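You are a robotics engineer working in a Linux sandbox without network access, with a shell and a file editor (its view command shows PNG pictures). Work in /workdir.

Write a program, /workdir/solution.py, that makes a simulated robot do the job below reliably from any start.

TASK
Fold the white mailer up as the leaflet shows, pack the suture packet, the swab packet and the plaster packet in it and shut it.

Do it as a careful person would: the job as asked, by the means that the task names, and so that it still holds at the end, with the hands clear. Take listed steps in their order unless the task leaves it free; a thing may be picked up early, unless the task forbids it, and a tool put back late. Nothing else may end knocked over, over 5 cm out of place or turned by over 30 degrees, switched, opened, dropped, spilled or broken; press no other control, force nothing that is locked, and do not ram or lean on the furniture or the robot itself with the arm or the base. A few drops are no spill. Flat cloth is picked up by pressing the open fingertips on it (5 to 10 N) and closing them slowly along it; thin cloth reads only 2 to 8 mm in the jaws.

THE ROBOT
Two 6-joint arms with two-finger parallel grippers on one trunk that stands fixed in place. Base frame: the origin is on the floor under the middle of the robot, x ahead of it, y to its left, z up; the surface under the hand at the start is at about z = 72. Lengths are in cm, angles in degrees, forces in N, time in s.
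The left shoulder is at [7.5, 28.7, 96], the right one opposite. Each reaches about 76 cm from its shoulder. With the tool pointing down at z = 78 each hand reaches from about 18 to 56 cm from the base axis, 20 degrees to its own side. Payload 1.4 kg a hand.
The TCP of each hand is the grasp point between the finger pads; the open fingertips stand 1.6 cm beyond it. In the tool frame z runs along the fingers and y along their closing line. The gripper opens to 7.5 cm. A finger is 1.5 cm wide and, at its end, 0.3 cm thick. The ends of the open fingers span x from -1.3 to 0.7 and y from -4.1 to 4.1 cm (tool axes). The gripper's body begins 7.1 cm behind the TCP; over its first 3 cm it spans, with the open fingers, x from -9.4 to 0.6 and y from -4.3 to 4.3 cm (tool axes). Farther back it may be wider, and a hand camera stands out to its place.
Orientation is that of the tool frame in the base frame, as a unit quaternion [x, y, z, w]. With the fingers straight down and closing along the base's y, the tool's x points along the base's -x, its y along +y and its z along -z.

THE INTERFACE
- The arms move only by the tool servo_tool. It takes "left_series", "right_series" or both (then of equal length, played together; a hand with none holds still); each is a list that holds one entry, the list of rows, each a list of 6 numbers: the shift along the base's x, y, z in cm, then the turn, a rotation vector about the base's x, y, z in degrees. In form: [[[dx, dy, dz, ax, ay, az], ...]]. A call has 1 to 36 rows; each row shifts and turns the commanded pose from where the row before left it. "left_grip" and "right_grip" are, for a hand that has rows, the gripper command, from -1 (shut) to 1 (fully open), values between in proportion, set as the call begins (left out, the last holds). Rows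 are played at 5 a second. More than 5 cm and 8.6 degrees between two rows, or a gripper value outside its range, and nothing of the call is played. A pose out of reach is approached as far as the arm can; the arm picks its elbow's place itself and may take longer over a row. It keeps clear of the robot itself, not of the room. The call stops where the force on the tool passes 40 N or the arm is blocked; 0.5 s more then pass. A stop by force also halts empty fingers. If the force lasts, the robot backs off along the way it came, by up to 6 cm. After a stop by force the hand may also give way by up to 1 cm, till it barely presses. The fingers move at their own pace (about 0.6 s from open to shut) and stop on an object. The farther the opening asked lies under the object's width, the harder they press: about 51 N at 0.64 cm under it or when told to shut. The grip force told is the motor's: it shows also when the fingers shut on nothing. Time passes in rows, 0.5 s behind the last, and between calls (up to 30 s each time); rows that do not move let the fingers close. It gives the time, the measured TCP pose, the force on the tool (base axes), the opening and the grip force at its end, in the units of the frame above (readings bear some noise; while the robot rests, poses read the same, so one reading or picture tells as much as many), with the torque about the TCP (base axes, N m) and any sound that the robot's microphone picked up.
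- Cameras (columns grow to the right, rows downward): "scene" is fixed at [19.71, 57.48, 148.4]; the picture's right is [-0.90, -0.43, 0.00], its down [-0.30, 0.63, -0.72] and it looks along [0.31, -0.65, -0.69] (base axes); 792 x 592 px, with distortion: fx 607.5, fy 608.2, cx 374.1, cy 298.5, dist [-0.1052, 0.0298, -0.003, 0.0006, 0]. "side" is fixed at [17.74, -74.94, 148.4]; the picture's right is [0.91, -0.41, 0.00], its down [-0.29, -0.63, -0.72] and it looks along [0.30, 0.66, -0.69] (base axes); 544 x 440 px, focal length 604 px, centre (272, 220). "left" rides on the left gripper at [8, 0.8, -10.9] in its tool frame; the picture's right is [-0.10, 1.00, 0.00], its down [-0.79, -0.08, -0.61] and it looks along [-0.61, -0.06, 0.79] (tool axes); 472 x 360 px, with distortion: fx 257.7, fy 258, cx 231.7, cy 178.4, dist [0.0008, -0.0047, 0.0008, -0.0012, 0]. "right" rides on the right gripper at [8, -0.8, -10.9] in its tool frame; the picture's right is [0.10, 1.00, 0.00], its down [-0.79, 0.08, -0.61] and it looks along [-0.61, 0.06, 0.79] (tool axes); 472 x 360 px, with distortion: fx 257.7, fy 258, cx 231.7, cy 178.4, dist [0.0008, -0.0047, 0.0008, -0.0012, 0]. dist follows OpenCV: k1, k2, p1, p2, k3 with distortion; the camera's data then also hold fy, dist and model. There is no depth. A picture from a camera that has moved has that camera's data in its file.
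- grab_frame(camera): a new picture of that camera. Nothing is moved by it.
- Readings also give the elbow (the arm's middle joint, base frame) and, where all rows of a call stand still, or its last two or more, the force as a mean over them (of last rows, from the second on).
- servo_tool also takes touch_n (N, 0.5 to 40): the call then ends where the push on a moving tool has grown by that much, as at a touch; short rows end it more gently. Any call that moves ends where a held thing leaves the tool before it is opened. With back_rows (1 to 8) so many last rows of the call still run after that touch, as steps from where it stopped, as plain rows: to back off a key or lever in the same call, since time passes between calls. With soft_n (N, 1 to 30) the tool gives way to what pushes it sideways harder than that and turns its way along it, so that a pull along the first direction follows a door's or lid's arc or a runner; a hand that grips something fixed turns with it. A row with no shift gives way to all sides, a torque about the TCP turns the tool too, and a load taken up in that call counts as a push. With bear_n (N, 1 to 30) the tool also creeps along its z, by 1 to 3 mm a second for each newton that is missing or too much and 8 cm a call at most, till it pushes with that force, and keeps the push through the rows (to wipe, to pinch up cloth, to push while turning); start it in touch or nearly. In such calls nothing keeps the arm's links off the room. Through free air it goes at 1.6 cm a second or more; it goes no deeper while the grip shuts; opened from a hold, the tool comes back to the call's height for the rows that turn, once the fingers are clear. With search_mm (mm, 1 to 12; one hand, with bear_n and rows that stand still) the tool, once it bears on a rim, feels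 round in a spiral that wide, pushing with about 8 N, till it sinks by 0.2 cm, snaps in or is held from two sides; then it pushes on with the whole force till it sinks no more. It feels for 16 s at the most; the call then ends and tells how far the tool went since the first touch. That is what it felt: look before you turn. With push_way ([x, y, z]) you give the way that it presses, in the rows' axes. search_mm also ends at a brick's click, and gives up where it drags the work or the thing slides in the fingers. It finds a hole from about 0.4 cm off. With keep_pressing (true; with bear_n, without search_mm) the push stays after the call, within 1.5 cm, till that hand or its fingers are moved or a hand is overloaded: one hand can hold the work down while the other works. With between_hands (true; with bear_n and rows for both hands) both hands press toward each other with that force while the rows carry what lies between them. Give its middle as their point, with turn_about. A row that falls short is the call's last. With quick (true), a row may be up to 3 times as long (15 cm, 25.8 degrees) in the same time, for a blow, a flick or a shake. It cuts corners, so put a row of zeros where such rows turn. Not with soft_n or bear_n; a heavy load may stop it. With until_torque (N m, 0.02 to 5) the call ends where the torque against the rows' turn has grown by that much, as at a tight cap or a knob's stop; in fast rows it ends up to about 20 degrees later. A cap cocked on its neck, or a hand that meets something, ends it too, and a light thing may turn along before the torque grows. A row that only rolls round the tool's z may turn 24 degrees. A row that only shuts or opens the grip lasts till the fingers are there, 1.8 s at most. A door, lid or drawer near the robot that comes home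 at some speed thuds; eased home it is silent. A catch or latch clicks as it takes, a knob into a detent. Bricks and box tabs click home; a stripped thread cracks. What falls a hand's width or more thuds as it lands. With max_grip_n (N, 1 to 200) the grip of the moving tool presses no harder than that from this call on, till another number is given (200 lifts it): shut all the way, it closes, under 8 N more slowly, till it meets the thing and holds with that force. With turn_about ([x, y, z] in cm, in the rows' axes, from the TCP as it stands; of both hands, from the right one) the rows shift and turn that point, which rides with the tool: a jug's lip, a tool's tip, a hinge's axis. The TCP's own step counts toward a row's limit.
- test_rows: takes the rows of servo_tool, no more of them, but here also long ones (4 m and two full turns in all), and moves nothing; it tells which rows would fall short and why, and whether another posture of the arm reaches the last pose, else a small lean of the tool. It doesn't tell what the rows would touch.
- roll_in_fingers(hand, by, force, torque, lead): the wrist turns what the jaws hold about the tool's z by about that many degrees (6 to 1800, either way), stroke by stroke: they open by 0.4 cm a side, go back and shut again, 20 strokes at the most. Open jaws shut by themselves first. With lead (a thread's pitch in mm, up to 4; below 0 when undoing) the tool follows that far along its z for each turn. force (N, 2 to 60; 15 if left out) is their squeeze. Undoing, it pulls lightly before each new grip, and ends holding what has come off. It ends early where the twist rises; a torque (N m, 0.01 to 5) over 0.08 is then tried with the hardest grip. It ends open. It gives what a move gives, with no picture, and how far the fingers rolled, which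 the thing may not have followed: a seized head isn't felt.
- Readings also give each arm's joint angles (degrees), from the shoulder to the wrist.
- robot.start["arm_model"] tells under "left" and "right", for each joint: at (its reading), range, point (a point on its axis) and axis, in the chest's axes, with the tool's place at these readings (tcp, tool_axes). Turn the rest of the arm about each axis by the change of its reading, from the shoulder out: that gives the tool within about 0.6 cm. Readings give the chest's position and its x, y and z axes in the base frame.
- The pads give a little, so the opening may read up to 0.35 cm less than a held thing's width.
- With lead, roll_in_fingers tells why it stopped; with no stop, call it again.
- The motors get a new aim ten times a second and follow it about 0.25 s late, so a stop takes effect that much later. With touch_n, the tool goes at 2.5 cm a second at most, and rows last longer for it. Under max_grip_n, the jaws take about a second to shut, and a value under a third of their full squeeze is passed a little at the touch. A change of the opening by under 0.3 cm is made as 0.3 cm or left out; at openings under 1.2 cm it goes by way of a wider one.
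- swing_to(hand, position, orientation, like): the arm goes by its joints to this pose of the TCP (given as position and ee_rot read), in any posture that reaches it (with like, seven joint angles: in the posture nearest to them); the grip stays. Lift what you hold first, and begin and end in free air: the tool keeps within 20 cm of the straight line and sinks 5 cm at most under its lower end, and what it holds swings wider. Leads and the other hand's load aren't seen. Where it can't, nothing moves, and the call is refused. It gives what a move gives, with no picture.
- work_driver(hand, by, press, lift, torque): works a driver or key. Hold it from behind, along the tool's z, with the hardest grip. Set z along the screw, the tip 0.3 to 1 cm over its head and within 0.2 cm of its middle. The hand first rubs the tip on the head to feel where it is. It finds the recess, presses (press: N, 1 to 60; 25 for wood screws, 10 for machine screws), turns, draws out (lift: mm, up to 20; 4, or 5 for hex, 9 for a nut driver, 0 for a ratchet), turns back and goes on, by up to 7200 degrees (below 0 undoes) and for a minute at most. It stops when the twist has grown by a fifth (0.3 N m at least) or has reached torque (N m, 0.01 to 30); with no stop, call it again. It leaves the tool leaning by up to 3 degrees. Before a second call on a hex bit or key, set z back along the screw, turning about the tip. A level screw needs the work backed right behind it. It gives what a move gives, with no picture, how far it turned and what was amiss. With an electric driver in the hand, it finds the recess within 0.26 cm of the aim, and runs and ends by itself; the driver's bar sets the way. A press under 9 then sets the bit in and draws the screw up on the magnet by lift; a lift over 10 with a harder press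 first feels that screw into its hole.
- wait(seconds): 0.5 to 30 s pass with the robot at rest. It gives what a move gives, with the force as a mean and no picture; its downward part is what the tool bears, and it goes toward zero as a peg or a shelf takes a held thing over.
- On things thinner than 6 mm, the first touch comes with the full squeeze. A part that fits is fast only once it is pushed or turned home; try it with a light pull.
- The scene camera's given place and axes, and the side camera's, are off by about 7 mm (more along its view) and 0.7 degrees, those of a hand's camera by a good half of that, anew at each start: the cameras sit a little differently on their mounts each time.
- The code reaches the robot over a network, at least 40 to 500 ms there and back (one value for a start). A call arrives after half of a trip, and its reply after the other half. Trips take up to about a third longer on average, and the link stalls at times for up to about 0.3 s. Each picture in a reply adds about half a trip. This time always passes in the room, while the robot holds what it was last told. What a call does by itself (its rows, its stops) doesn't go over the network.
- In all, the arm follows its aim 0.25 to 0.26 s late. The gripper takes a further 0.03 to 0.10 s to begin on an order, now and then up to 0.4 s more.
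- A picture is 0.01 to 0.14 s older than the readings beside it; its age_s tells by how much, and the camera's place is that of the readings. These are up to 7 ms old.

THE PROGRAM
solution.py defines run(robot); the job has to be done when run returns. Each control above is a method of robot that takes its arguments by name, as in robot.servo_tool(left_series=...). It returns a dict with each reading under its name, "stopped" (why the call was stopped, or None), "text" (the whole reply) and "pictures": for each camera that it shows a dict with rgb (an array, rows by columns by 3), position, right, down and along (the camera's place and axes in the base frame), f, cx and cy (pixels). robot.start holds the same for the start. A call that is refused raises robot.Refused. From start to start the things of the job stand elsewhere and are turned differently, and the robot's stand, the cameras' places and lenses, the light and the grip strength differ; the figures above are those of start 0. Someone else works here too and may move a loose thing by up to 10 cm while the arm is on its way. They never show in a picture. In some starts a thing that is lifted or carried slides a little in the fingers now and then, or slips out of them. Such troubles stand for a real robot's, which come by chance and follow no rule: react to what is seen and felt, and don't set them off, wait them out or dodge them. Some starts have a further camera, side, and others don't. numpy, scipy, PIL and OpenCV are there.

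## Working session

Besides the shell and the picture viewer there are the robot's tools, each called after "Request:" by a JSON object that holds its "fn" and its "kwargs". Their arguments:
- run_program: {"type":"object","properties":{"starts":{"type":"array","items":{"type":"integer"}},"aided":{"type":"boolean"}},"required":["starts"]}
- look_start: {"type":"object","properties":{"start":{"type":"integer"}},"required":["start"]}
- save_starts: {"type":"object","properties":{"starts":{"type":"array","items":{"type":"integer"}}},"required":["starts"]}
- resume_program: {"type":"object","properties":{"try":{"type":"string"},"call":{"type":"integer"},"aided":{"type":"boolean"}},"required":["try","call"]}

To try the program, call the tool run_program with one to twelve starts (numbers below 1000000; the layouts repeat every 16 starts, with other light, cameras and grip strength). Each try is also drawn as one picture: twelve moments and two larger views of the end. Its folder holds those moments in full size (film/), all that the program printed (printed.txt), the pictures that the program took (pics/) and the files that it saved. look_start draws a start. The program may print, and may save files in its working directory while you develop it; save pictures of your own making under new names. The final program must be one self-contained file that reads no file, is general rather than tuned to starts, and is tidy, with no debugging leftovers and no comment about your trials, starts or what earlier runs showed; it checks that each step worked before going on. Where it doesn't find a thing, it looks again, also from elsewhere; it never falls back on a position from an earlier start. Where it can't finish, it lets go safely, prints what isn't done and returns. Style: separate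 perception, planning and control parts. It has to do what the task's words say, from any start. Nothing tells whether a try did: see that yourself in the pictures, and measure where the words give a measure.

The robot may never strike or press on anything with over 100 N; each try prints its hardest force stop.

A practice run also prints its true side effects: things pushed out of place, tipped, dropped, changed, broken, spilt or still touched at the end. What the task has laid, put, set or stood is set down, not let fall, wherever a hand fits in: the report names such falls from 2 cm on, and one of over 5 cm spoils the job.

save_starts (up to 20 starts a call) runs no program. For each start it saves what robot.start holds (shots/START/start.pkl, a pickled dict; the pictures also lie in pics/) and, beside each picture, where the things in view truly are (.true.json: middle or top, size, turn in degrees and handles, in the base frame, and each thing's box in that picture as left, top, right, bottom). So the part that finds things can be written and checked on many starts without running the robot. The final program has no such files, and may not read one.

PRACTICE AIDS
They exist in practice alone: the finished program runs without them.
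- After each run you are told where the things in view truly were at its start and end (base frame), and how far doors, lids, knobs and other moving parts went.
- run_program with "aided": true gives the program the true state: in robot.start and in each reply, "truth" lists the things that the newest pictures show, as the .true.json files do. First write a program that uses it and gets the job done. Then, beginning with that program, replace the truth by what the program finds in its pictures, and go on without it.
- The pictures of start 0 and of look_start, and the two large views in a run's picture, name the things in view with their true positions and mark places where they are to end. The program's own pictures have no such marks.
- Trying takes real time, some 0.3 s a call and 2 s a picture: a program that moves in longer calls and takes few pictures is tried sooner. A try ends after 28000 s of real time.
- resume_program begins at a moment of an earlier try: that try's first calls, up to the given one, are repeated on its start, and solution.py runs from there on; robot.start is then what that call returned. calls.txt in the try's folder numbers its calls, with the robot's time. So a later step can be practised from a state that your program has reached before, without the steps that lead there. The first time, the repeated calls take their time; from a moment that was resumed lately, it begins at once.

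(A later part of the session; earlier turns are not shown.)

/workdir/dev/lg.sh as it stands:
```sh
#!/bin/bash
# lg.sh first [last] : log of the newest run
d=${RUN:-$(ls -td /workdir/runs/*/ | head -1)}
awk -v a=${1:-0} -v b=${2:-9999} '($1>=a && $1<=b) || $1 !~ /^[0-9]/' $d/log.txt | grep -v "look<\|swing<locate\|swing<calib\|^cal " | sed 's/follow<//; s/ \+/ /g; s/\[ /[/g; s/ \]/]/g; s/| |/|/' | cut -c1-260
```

```bash
cd /workdir && RUN=runs/044_start3 dev/lg.sh 205 292 | cut -c1-200; RUN=runs/043_start3 dev/lg.sh 222 240 | cut -c1-200; grep -n "Rtop\|Ltop" runs/042_start3/log.txt | cut -c1-200
```

```text
205 MARK 
206 t562 swing<hold_upright box 41.5 -0.2 0 | l [-2.3 14. 10.6] F[0 0 -1] op7.5
207 t563 swing<hold_upright box 41.5 -0.2 0 | l [-2.2 13.9 10.7] F[0 0 -2] op7.5
208 t566 approach box 41.5 -0.2 0 | l [0.9 9.8 8.] F[4 0 -3] op7.5
209 t568 hold_upright box 41.5 -0.2 0 | front=76 back=58 | l [1. 9.9 6.3] F[4 -2 -8] op7.5
210 t569 hold_upright box 41.5 -0.2 0 | back=62 | l [1.2 9.8 6.] F[0 -3 -13] op6.0
211 t570 hold_upright box 41.5 -0.3 -1 | back=76 Lbe=76 | l [0.5 9.8 5.9] F[2 -3 -13] op4.3
212 t572 hold_upright box 41.6 -0.3 -1 | back=86 Lfe=80 Lbe=80 | l [0.1 9.6 5.6] F[1 -4 -12] op2.9
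215 t574 hold_upright box 41.6 -0.3 -1 | front=83 | l [0.3 9.5 5.3] F[-2 -3 -9] op2.0
218 t577 hold_upright box 41.6 -0.3 -1 | front=86 | l [0.5 9.6 5.1] F[-1 -3 -8] op1.7
221 t584 swing<lift_side_wall box 41.6 -0.3 -1 | r [-1.2 24.1 8.] F[0 0 -2] op3.2
222 t586 approach box 41.6 -0.3 -1 | r [-1.4 24.9 2.4] F[3 2 -3] op3.2
223 t589 lift_side_wall box 41.6 -0.3 -1 | Rout=4 Rtop=3 Rin=25 | r [-2.1 18.3 1.3] F[-1 -1 -1] op3.2
224 t591 lift_side_wall box 41.7 -0.4 0 | Rout=10 Rtop=6 Rin=31 | r [-2.1 18. 3.3] F[-2 0 0] op0.2 g16
225 t595 lift_side_wall box 41.8 -0.5 1 | Rfe=87 Rbe=87 Rout=69 Rtop=3 Rin=21 | r [-2. 11.8 9.2] F[2 -3 0] op0.3 g12
226 t598 lift_side_wall box 41.8 -0.5 1 | Rfe=80 Rout=35 | r [-2.6 17.1 6.8] F[0 1 -2] op4.0
227 t599 lift_side_wall box 41.8 -0.5 1 | r [-2.3 20.8 11.2] F[0 1 2] op4.0
220 lift True
228 t603 swing<stand_by box 41.8 -0.5 1 | r [-4. 20.6 17.8] F[4 -1 2] op7.5
230 MARK 
231 t609 swing<side_wall box 41.8 -0.5 1 | r [-1.2 23.2 9.6] F[0 0 -2] op0.0
232 t612 side_wall box 41.8 -0.5 1 | Rfe=86 Rout=63 | r [-1.4 13. 7.3] F[0 -1 2] op0.0
233 t614 side_wall box 41.9 -0.5 1 | Rout=68 | r [-1.2 12.5 7.9] F[1 -1 2] op3.5
234 t615 side_wall box 41.9 -0.5 1 | Rout=74 | r [-1.1 11.6 8.3] F[0 -1 2] op7.0
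235 t619 side_wall box 41.8 -0.5 1 | Rfe=90 Rbe=90 Rout=90 Rtop=37 Rin=52 | r [-0.9 4.5 7.3] F[4 -3 -2] op7.0
236 t620 side_wall box 41.8 -0.5 1 | Rtop=52 Rin=54 | r [-0.8 4.4 5.9] F[3 -2 -2] op5.8
237 t622 side_wall box 41.8 -0.5 1 | Rtop=73 | r [-0.6 7.1 3.9] F[3 -2 -3] op4.9
238 t624 side_wall box 41.8 -0.5 1 | Rout=88 Rtop=89 Rin=56 | r [-0.7 7.7 2.7] F[-1 2 -4] op4.0
239 t625 side_wall box 41.8 -0.5 1 | Rtop=98 Rin=60 | r [-0.7 8.1 2.] F[0 0 -4] op3.0
240 t626 side_wall box 41.8 -0.4 1 | Rout=90 Rtop=86 Rin=77 | r [-0.8 8.4 1.8] F[-1 1 -4] op2.3 g20
241 t628 side_wall box 41.9 -0.3 1 | Rtop=70 Rin=110 | r [-0.9 9.1 1.8] F[-4 3 1] op0.8 g43
242 t629 grip<side_wall box 41.9 -0.3 1 | r [-0.8 9.1 1.9] F[-3 4 0] op0.9 g13
243 t632 side_wall box 41.8 -0.3 1 | Rtop=82 Rin=99 | r [-1.2 9.5 0.6] F[-2 1 -18] op0.9 g11 heard:click, click
244 t634 side_wall box 41.7 -0.5 0 | r [-0.9 9. 1.1] F[-1 2 5] op0.9 g11
245 t635 side_wall box 41.7 -0.5 0 | r [-1.1 8.6 2.8] F[0 -2 3] op3.5
246 t636 side_wall box 41.7 -0.5 0 | r [-1.2 8.5 2.8] F[1 -2 2] op5.5
247 t638 side_wall box 41.7 -0.5 0 | r [-1.1 8.5 2.9] F[1 -2 1] op7.5
248 t642 side_wall box 41.7 -0.5 0 | r [-0.7 14.1 14.2] F[-3 2 0] op7.5
249 t646 swing<stand_by box 41.7 -0.5 0 | r [-2.4 21.1 18.] F[4 0 1] op7.5
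252 t651 let_go_of_ears box 41.8 -0.6 0 | Lfe=77 Lbe=74 | l [-2.4 14.2 10.6] F[-3 1 3] op1.8
253 t656 swing<let_go_of_ears box 41.8 -0.6 0 | l [-4.4 19. 15.9] F[0 -1 2] op1.8
254 t659 swing<stand_by box 41.8 -0.6 0 | l [-3.5 21.1 17.8] F[1 -2 1] op7.5
255 t660 swing<stand_by box 41.8 -0.6 0 | l [-3.5 21.1 17.9] F[1 0 2] op7.5 | r [-2.4 21.1 18.] F[4 1 2] op7.5
258 MARK 
259 t664 swing<pin box 41.8 -0.6 0 | back=90 | r [-1.3 3.1 12.6] F[-1 0 -2] op0.0
260 t667 approach box 41.8 -0.6 0 | r [-1.1 3.6 1.8] F[-1 0 -2] op0.0
261 t670 pin box 41.8 -0.6 0 | r [-1.1 3.5 0.5] F[3 -2 -22] op0.0
262 MARK 
263 t675 swing<lift_side_wall box 41.8 -0.6 0 | l [-1.2 24.1 8.1] F[0 0 -2] op3.3
264 t677 approach box 41.8 -0.6 0 | l [-1.2 24.9 2.5] F[2 1 -2] op3.3
265 t680 lift_side_wall box 41.8 -0.6 0 | Lout=2 Ltop=3 Lin=25 | l [-2.1 18.5 1.3] F[-1 -1 -1] op3.3
266 t683 lift_side_wall box 41.8 -0.6 0 | Lout=10 Ltop=6 Lin=31 | l [-1.7 18.1 3.2] F[-2 -2 0] op0.3 g9
267 t687 lift_side_wall box 41.8 -0.6 0 | back=87 Lfe=86 Lout=61 Lin=28 | l [-1.8 12.4 9.] F[3 -4 0] op0.3 g8
268 t690 lift_side_wall box 41.8 -0.6 0 | Lfe=80 Lout=31 Ltop=3 Lin=23 | l [-1.9 17.4 6.7] F[0 0 -1] op4.0
269 t691 lift_side_wall box 41.8 -0.6 0 | Lin=20 | l [-1.3 21.2 11.2] F[0 0 3] op4.0
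262 lift True
270 t695 swing<stand_by box 41.8 -0.6 0 | Lbe=78 | l [-3.1 21. 17.7] F[3 -1 1] op7.5
272 MARK 
273 t700 swing<side_wall box 41.8 -0.6 0 | l [-1.3 23.8 8.6] F[0 0 -2] op0.0
274 t704 side_wall box 41.8 -0.6 0 | Lfe=86 Lout=61 Lin=24 | l [-1.4 13.1 7.3] F[1 -2 3] op0.0
275 t705 side_wall box 41.8 -0.6 0 | Lout=66 | l [-1.1 12.4 7.9] F[1 -1 1] op3.5
276 t707 side_wall box 41.8 -0.6 0 | Lout=72 | l [-1.1 11.6 8.4] F[0 -2 2] op7.0
277 t710 side_wall box 41.8 -0.6 0 | Lfe=90 Lbe=90 Lout=90 Ltop=37 Lin=52 | l [-1. 4.5 7.3] F[3 -4 -2] op7.0
278 t712 side_wall box 41.8 -0.6 0 | Ltop=50 Lin=55 | l [-1. 4.5 6.] F[4 -2 -3] op5.8
279 t714 side_wall box 41.8 -0.6 0 | Ltop=72 | l [-0.7 7. 4.] F[2 -2 -2] op4.9 g1
280 t715 side_wall box 41.8 -0.6 0 | Ltop=87 | l [-0.7 7.4 2.7] F[0 1 -4] op4.1
281 t717 side_wall box 41.8 -0.6 0 | Ltop=97 Lin=58 | l [-0.8 7.9 2.] F[0 0 -3] op3.2
282 t718 side_wall box 41.8 -0.6 0 | Ltop=88 Lin=75 | l [-0.8 8.3 2.] F[-2 0 -3] op2.3 g22
283 t720 side_wall box 41.8 -0.6 0 | Ltop=72 Lin=108 | l [-0.8 8.9 2.] F[-3 2 -1] op0.9 g42
284 t721 grip<side_wall box 41.8 -0.6 0 | l [-0.8 8.9 2.] F[-4 3 0] op0.9 g13
285 t723 side_wall box 41.8 -0.5 0 | front=89 Ltop=83 Lin=98 | l [-1.4 9.1 0.4] F[-3 1 -18] op0.9 g10 heard:click, click
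286 t725 side_wall box 41.8 -0.5 0 | l [-1.2 8.9 0.6] F[-3 4 9] op0.9 g11
287 t727 side_wall box 41.8 -0.5 0 | l [-1.4 8.5 2.8] F[-1 -1 3] op3.5
288 t728 side_wall box 41.8 -0.5 0 | l [-1.5 8.3 2.9] F[0 -1 1] op5.5
289 t729 side_wall box 41.8 -0.5 0 | l [-1.5 8.3 2.9] F[2 -1 0] op7.5
290 t734 side_wall box 41.8 -0.5 0 | back=89 | l [-1.3 14. 14.2] F[-3 2 0] op7.5
291 t737 swing<stand_by box 41.8 -0.5 0 | l [-2.9 20.9 18.2] F[-1 0 3] op7.5
292 t740 unpin box 41.8 -0.5 0 | r [-0.9 3.2 12.8] F[1 -1 2] op0.0
223 MARK held
224 t587 swing<side_wall box 41.7 -0.2 -1 | r [-1.3 25.1 6.6] F[0 0 -2] op0.0
225 t589 approach box 41.7 -0.2 -1 | r [-1.4 25. 2.4] F[2 1 -2] op0.0
226 t594 side_wall box 41.8 -0.3 -1 | Rfe=86 Rbe=86 Rout=62 Rtop=5 Rin=26 | r [-1.3 13. 7.5] F[0 -1 2] op0.0
227 t596 side_wall box 41.8 -0.3 -1 | Rout=66 | r [-1.1 12.6 7.8] F[1 -2 2] op3.5
228 t597 side_wall box 41.8 -0.3 -1 | Rout=73 | r [-1.2 11.7 8.1] F[1 -2 2] op7.0
229 t601 side_wall box 41.8 -0.3 -1 | Rfe=90 Rbe=90 Rout=90 Rtop=38 Rin=52 | r [-1.1 4.5 7.2] F[3 -4 -2] op7.0
230 t602 side_wall box 41.8 -0.3 -1 | Rtop=53 Rin=55 | r [-1.1 4.5 5.7] F[3 -3 -2] op5.8
231 t604 side_wall box 41.8 -0.3 -1 | Rtop=74 | r [-0.8 7.1 3.7] F[3 -3 -2] op5.0
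232 t606 side_wall box 41.8 -0.3 -1 | Rtop=89 | r [-0.9 7.6 2.5] F[1 1 -3] op4.1
233 t607 side_wall box 41.8 -0.3 -1 | Rtop=99 Rin=59 | r [-0.9 8.1 1.8] F[0 0 -5] op3.0
234 t608 side_wall box 41.8 -0.3 -1 | Rtop=84 Rin=80 | r [-1. 8.4 1.7] F[-1 0 -3] op2.3 g18
235 t610 side_wall box 41.8 -0.2 -1 | Rtop=71 Rin=109 | r [-1.1 9.1 1.7] F[-4 3 2] op0.9 g39
236 t611 grip<side_wall box 41.8 -0.3 -1 | r [-1.1 9. 1.7] F[-2 1 2] op0.9 g38
237 t614 side_wall box 41.7 -0.3 -1 | Rtop=82 Rin=99 | r [-1.4 9.5 0.5] F[-1 0 -22] op0.9 g9 heard:click, click
238 t616 side_wall box 41.6 -0.4 -1 | r [-1.3 9. 0.9] F[-2 1 5] op0.9 g10
239 t617 side_wall box 41.6 -0.4 -1 | r [-1.3 8.4 2.7] F[1 -1 2] op3.5
240 t618 side_wall box 41.6 -0.4 -1 | r [-1.3 8.2 2.8] F[2 -2 1] op5.5
26:223 t591 follow<side_wall box 41.6 -0.3 0 | Rfe=85 Rbe=86 Rout=61 Rtop=5 Rin=26 | r [-1.6 13.   7.6] F[ 1 -1  4] op0.0
29:226 t597 follow<side_wall box 41.6 -0.3 -1 | Rfe=90 Rbe=90 Rout=90 Rtop=39 Rin=52 | r [-1.2  4.4  7.2] F[ 3 -3 -3] op7.0
30:227 t598 follow<side_wall box 41.6 -0.3 -1 | Rtop=52 Rin=55 | r [-1.2  4.4  5.7] F[ 3 -3 -2] op5.8
31:228 t601 follow<side_wall box 41.6 -0.3 -1 | Rtop=73 | r [-0.8  7.1  3.8] F[ 3 -3 -3] op4.9 g1
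32:229 t602 follow<side_wall box 41.6 -0.2 -1 | Rtop=88 Rin=58 | r [-0.9  7.9  3.1] F[ 0  1 -3] op3.5
33:230 t603 follow<side_wall box 41.6 -0.2 -1 | Rtop=97 Rin=64 | r [-1.   8.5  2.7] F[ 1  0 -4] op2.4 g10
34:231 t605 follow<side_wall box 41.6 -0.2 -1 | Rtop=88 Rin=76 | r [-0.9  8.7  2.8] F[-2  1 -1] op2.0 g18
36:233 t609 follow<side_wall box 41.6 -0.2 -1 | Rtop=84 Rin=81 | r [-0.9  8.6  2.9] F[-2  1  2] op1.9 g16
37:234 t611 follow<side_wall box 41.5 -0.3 -1 | Rtop=82 Rin=84 | r [-1.1  8.9  2.5] F[  5  -3 -28] op1.9 g18
38:235 t613 follow<side_wall box 41.5 -0.2 -1 | Rtop=78 Rin=91 | r [-1.2  9.   2.4] F[  4  -4 -29] op1.7 g51
39:236 t615 follow<side_wall box 41.5 -0.2 -1 | Rtop=76 Rin=94 | r [-1.3  9.3  2.4] F[  5  -4 -40] op1.6 g46
40:237 t617 follow<side_wall box 41.5 -0.2 -1 | Rtop=73 Rin=107 | r [-1.   9.   2.7] F[-1  2  2] op0.9 g53
44:241 t625 follow<side_wall box 41.5 -0.2 -1 | Rtop=75 | r [-1.2 14.  14.1] F[-2  2  1] op7.5
63:258 t666 follow<side_wall box 41.7 -0.3 -1 | back=84 Lout=38 Ltop=14 Lin=68 | l [-1.2 13.1  7.5] F[ 1 -3  1] op0.0
64:259 t667 follow<side_wall box 41.7 -0.3 -1 | Lout=43 Ltop=11 Lin=70 | l [-1.1 12.6  7.9] F[ 2 -1  1] op3.5
70:265 t679 follow<side_wall box 41.7 -0.3 -1 | Ltop=21 | l [-0.8  8.   2.9] F[-2  2 -4] op2.7 g7
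71:266 t680 follow<side_wall box 41.7 -0.3 -1 | Ltop=40 Lin=128 | l [-0.9  8.5  2.8] F[ 0  1 -2] op1.6 g14
72:267 t682 follow<side_wall box 41.7 -0.3 -1 | Ltop=59 Lin=121 | l [-0.9  8.9  2.3] F[  0   1 -14] op0.8 g24
76:271 t690 follow<side_wall box 41.7 -0.3 -1 | Ltop=61 | l [-1.3  9.3  1.7] F[  0   0 -31] op0.9 g25
78:273 t693 follow<side_wall box 41.7 -0.3 -1 | Ltop=47 Lin=106 | l [-1.1  8.1  3. ] F[0 0 2] op3.5
79:274 t694 follow<side_wall box 41.7 -0.3 -1 | Lout=87 Ltop=44 Lin=100 | l [-1.3  8.2  3. ] F[ 1 -1  1] op5.5
81:276 t700 follow<side_wall box 41.7 -0.3 -1 | Lfe=81 Ltop=34 Lin=74 | l [-1.5 14.1 14. ] F[-2  2  1] op7.5
```

```bash
cd /workdir && RUN=runs/049_start1 dev/lg.sh 351 460 | cut -c1-190; ls runs/049_start1 runs/049_start1/film; tail -c 1500 runs/049_start1/printed.txt
```

```text
351 MARK locking a side wall
352 t843 swing<hold_ears box 41.4 -0.1 -1 | l [-2.3 14. 10.7] F[0 1 -2] op4.8
353 t844 swing<hold_ears box 41.4 -0.1 -1 | l [-2.1 14. 10.7] F[0 1 -1] op4.8
354 t847 approach box 41.4 -0.1 -1 | back=77 | l [-0.4 9.5 7.6] F[2 -1 -2] op4.8
355 t849 hold_ears box 41.4 -0.1 -1 | l [-0.6 9.4 5.9] F[4 -1 -8] op4.8
356 t850 draw box 41.6 -0.1 -1 | back=81 | l [-0.8 9.4 5.7] F[2 -2 -12] op4.4
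357 t852 draw box 41.6 -0.1 -1 | front=85 Lfe=81 | l [-0.7 9.3 5.6] F[1 -2 -14] op3.7
358 t853 draw box 41.6 -0.1 -1 | front=88 Lbe=82 | l [-0.6 9.2 5.5] F[-1 -4 -14] op3.3
361 t856 draw box 41.6 -0.1 -1 | back=86 | l [-0.8 9.2 5.3] F[4 -2 -12] op2.7
364 t860 swing<roll_side_wall box 41.6 -0.1 -1 | Rfe=84 | r [-1. 7.5 12.9] F[0 0 -3] op0.0
365 t863 roll_side_wall box 41.6 -0.1 -1 | Rbe=83 Rout=47 | r [-1.5 10.9 7.2] F[3 -2 -3] op0.0
366 t864 roll_side_wall box 41.6 -0.1 -1 | Rfe=79 Rbe=79 Rout=30 Rtop=37 Rin=80 | r [-1.2 10.4 7.5] F[1 -1 3] op3.5
367 t866 roll_side_wall box 41.6 -0.1 -1 | Rtop=34 Rin=70 | r [-1.3 9.7 7.5] F[0 -1 3] op7.0
368 t869 roll_side_wall box 41.7 1.5 -2 | Lfe=107 Lbe=101 Rout=25 Rtop=42 | r [-1.1 8.1 4.6] F[2 -6 -3] op7.0 g1
369 t871 roll_side_wall box 41.7 1.7 -2 | Lbe=104 Rbe=82 Rout=36 | r [-1.2 8.3 5.1] F[3 -6 -3] op6.0
370 t872 roll_side_wall box 41.7 1.8 -2 | Rout=33 Rtop=54 Rin=62 | r [-0.7 11.7 4.4] F[4 -8 -9] op5.0 g7
371 t874 roll_side_wall box 41.7 1.8 -2 | Rbe=80 Rout=28 Rtop=74 Rin=46 | r [-0.8 11.7 3.8] F[3 -3 -15] op5.0 g13
372 t876 seat_side_wall box 41.6 3.0 -2 | back=91 Lfe=123 Lbe=118 Rfe=25 Rout=4 Rtop=48 Rin=61 | r [-0.9 14. 1.4] F[0 0 -1] op3.3 stopped:stopped in row 3 (right hand): the held thing left t
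373 t877 seat_side_wall box 41.6 3.0 -2 | Rtop=45 | l [-0.7 6.2 5.2] F[0 1 -10] op2.8
374 t878 seat_side_wall box 41.6 3.1 -3 | r [-0.7 13.9 1.3] F[-1 -3 -5] op3.4 g1
375 t879 seat_side_wall box 41.6 4.2 -4 | Lfe=137 Lbe=131 Rfe=21 Rout=0 Rtop=47 | r [-0.8 14.6 1.] F[-1 -1 0] op2.2 g1
376 t881 seat_side_wall box 41.6 5.4 -3 | front=75 back=84 Lfe=141 Lbe=133 Rfe=47 Rtop=43 Rin=51 | r [-0.9 15.7 1.] F[-2 1 1] op0.2 g51
377 t882 grip<seat_side_wall box 41.6 5.4 -3 | r [-1. 15.7 1.1] F[-2 1 1] op0.3 g12
378 t884 seat_side_wall box 41.5 5.4 -4 | Rtop=6 Rin=86 | r [-0.9 16. 0.4] F[-2 1 -22] op0.3 g11
379 t886 seat_side_wall box 41.5 5.4 -4 | Rtop=22 Rin=70 | r [-0.7 15.8 0.9] F[-1 -1 0] op0.3 g12
380 t888 seat_side_wall box 41.5 5.5 -4 | Rfe=61 Rout=12 | r [-0.4 14.4 2.7] F[0 -1 3] op3.5
381 t889 seat_side_wall box 41.4 5.5 -4 | back=82 Rfe=74 | r [-0.3 14.1 2.7] F[1 -2 1] op5.5
382 t890 seat_side_wall box 41.4 5.5 -5 | Rfe=88 | r [-0.1 14.2 2.7] F[0 -1 1] op7.5
383 t894 seat_side_wall box 41.3 5.5 -5 | front=73 back=72 Lbe=123 Rfe=64 | r [0.6 19.3 14.1] F[-2 3 0] op7.5
384 t898 swing<stand_by box 41.3 5.5 -5 | r [-0.8 26.5 18.] F[2 1 3] op7.5
385 t902 let_go_of_ears box 39.2 4.4 -9 | front=69 back=64 Lfe=84 Lbe=80 | l [-0.9 9.6 10.7] F[0 0 2] op2.8
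386 t907 swing<let_go_of_ears box 39.2 4.4 -9 | l [-3.8 14. 15.8] F[-1 -1 3] op2.8
387 t910 swing<stand_by box 39.2 4.4 -9 | l [-3. 16.3 17.9] F[1 0 2] op7.5
390 MARK locking a side wall
390 MARK laying the mailer straight
391 t913 swing<stand_by box 39.2 4.4 -9 | l [-3.7 21. 17.7] F[4 0 1] op7.5 | r [-2.4 21.1 18.1] F[-4 2 -2] op7.5
395 t917 swing<slide box 39.2 4.4 -9 | l [-6.7 6. 13.2] F[-3 2 0] op5.1
396 t920 approach box 39.2 4.4 -9 | l [-7. 3.1 3.8] F[0 0 -3] op5.1
397 t923 grip<slide box 39.4 4.4 -10 | l [-7.2 2.9 3.8] F[0 0 -1] op0.3 g26
398 t927 slide box 41.3 0.1 -1 | l [-7.1 2.9 4.] F[2 -3 -1] op0.3 g26
399 t928 grip<slide box 41.3 0.1 -1 | l [-7.1 3. 4.] F[2 -2 -2] op5.0
400 t931 slide box 41.3 0.1 -1 | l [-7.1 5.7 13.4] F[-1 2 0] op5.0
401 t934 swing<stand_by box 41.3 0.1 -1 | l [-3.6 21. 18.] F[4 1 1] op7.5
402 t935 swing<stand_by box 41.3 0.1 -1 | l [-3.5 20.9 18.1] F[2 0 0] op7.5 | r [-3.2 21.2 17.8] F[4 0 1] op7.5
406 t944 swing<hold_ears box 41.3 0.1 -1 | l [-2.2 13.9 10.7] F[-1 0 -1] op7.5
407 t945 swing<hold_ears box 41.3 0.1 -1 | l [-2.1 13.9 10.8] F[0 0 -2] op7.5
408 t947 approach box 41.3 0.1 -1 | l [0.2 9.3 8.2] F[4 -1 -2] op7.5
409 t949 hold_ears box 41.3 0.1 -1 | l [0.3 9.5 6.2] F[3 -1 -7] op7.5
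410 t951 draw box 41.3 0.1 -0 | front=71 back=67 | l [0.8 9.5 6.] F[-1 -2 -11] op6.0
411 t952 draw box 41.3 -0.0 -0 | back=78 | l [0.5 9.5 5.9] F[0 -2 -13] op4.3
412 t953 draw box 41.6 -0.0 -0 | back=93 Lbe=82 | l [-0.3 9.4 5.2] F[4 -4 -15] op2.5
415 t956 draw box 41.6 -0.0 -0 | l [-0.1 9.4 5.] F[-1 -2 -7] op2.5
418 t960 draw box 41.6 -0.0 -0 | front=68 back=90 | l [0.2 9.4 4.8] F[-1 -2 -8] op2.5
421 t962 draw box 41.6 -0.0 -0 | front=72 back=83 Lfe=89 | l [0.9 9.3 4.8] F[-1 -1 -12] op2.5
424 t970 let_go_of_ears box 42.4 -0.1 -1 | front=66 Lfe=84 Lbe=80 | l [-3.1 14.2 10.8] F[-2 1 2] op2.6
425 t975 swing<let_go_of_ears box 42.4 -0.1 -1 | l [-5.3 19. 16.1] F[0 -1 2] op2.6
426 t978 swing<stand_by box 42.4 -0.1 -1 | l [-4.4 21.1 17.8] F[0 -1 3] op7.5
426 TROUBLE the walls don't come square
427 t979 back_off box 42.4 -0.1 -1 | l [-4.3 21. 17.9] F[0 0 4] op7.5
428 t981 back_off box 42.4 -0.1 -1 | l [-4.3 22.1 22.8] F[0 1 2] op7.5
429 t982 back_off box 42.4 -0.1 -1 | l [-4.3 22.1 22.8] F[1 1 2] op7.5
430 t984 back_off box 42.4 -0.1 -1 | r [-4. 21.1 17.8] F[2 0 0] op7.5
431 t986 back_off box 42.4 -0.1 -1 | r [-4.3 22.2 21.3] F[0 0 2] op7.5
432 t987 back_off box 42.4 -0.1 -1 | r [-4.4 22.2 21.3] F[0 1 2] op7.5
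433 t988 swing<stand_by box 42.4 -0.1 -1 | r [-3.4 20.8 17.6] F[0 -1 -1] op7.5
434 t990 swing<stand_by box 42.4 -0.1 -1 | l [-3.8 21.1 19.] F[-1 0 -2] op7.5
437 MARK locking a side wall
438 t998 swing<hold_ears box 42.4 -0.1 -1 | l [-1.9 14. 11.5] F[0 1 -2] op6.7
439 t999 swing<hold_ears box 42.4 -0.1 -1 | l [-1.8 14. 11.6] F[0 1 -2] op6.7
440 t1002 approach box 42.4 -0.1 -1 | back=77 | l [-0.6 9.2 8.2] F[4 0 -1] op6.7
441 t1004 hold_ears box 42.4 -0.1 -1 | l [-0.7 9.4 6.1] F[1 -1 -7] op6.7
442 t1005 draw box 42.4 -0.1 -1 | back=82 | l [-0.7 9.4 6.] F[4 -1 -11] op5.7
443 t1006 draw box 42.4 -0.1 -1 | front=74 | l [-0.6 9.4 5.8] F[3 -1 -12] op4.4
444 t1008 draw box 42.4 -0.1 -1 | front=82 Lbe=82 | l [-0.3 9.3 5.5] F[0 -3 -12] op3.3
447 t1009 draw box 42.4 -0.1 -1 | front=87 back=86 | l [-0.3 9.2 5.2] F[-1 -3 -13] op2.3
450 t1014 swing<lift_side_wall box 42.4 -0.1 -1 | r [-1.2 14.1 15.9] F[3 -3 1] op3.2
451 t1016 approach box 42.4 -0.1 -1 | Lfe=86 | r [-1.6 15.6 11.9] F[0 0 -1] op3.2
452 t1019 lift_side_wall box 42.4 -0.1 -1 | r [-1.7 15.8 4.] F[0 1 -2] op3.2
453 t1021 lift_side_wall box 42.4 -0.1 -1 | Rtop=29 | r [-1.5 15. 5.5] F[2 -2 -1] op0.6
454 t1023 lift_side_wall box 42.4 -0.5 -1 T4 | Lfe=89 Lout=4 Rout=14 Rtop=43 Rin=73 | r [-1.5 13. 6.7] F[3 -5 0] op0.3 g12 right hand out of reach, approached as far as the arm can:row 7 (ro
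454 TROUBLE a hand fell short of its pose
455 t1024 back_off box 42.4 -0.5 -1 | front=75 back=73 Lbe=85 Lout=2 Rout=27 Rtop=34 | l [-0.3 6.6 5.8] F[1 -2 -14] op4.8
456 t1026 back_off box 42.4 -0.5 -1 | Lfe=24 Lbe=62 | l [-1.7 10.8 4.6] F[-2 0 -2] op4.9
457 t1028 back_off box 42.4 -0.5 -1 | Lfe=50 | l [-2.5 11.3 9.8] F[-2 0 2] op4.9
458 t1029 back_off box 42.5 -0.5 -1 | Rout=23 Rin=70 | r [-1.1 12.3 7.] F[1 -4 -1] op2.8
459 t1030 back_off box 42.5 -0.5 -1 | front=77 | r [-2.9 9.9 9.4] F[-1 -2 2] op2.8
460 t1032 back_off box 42.5 -0.5 -1 | r [-2.9 9.8 13.7] F[0 -1 2] op2.8
runs/049_start1:
calls.txt
ck_0.pkl
ck_102.pkl
ck_126.pkl
ck_137.pkl
ck_149.pkl
ck_170.pkl
ck_189.pkl
ck_208.pkl
ck_238.pkl
ck_277.pkl
ck_301.pkl
ck_351.pkl
ck_390.pkl
ck_437.pkl
ck_465.pkl
ck_502.pkl
ck_51.pkl
ck_62.pkl
ck_89.pkl
film
film.png
log.txt
pics
printed.txt
solution.py
views.pkl

runs/049_start1/film:
00_0s.png
01_96s.png
02_189s.png
03_384s.png
04_595s.png
05_726s.png
06_756s.png
07_902s.png
08_960s.png
09_1010s.png
10_1058s.png
11_1115s.png
locking a side wall: the walls don't come square
locking a side wall: a hand fell short of its pose
GAVE UP locking a side wall
```

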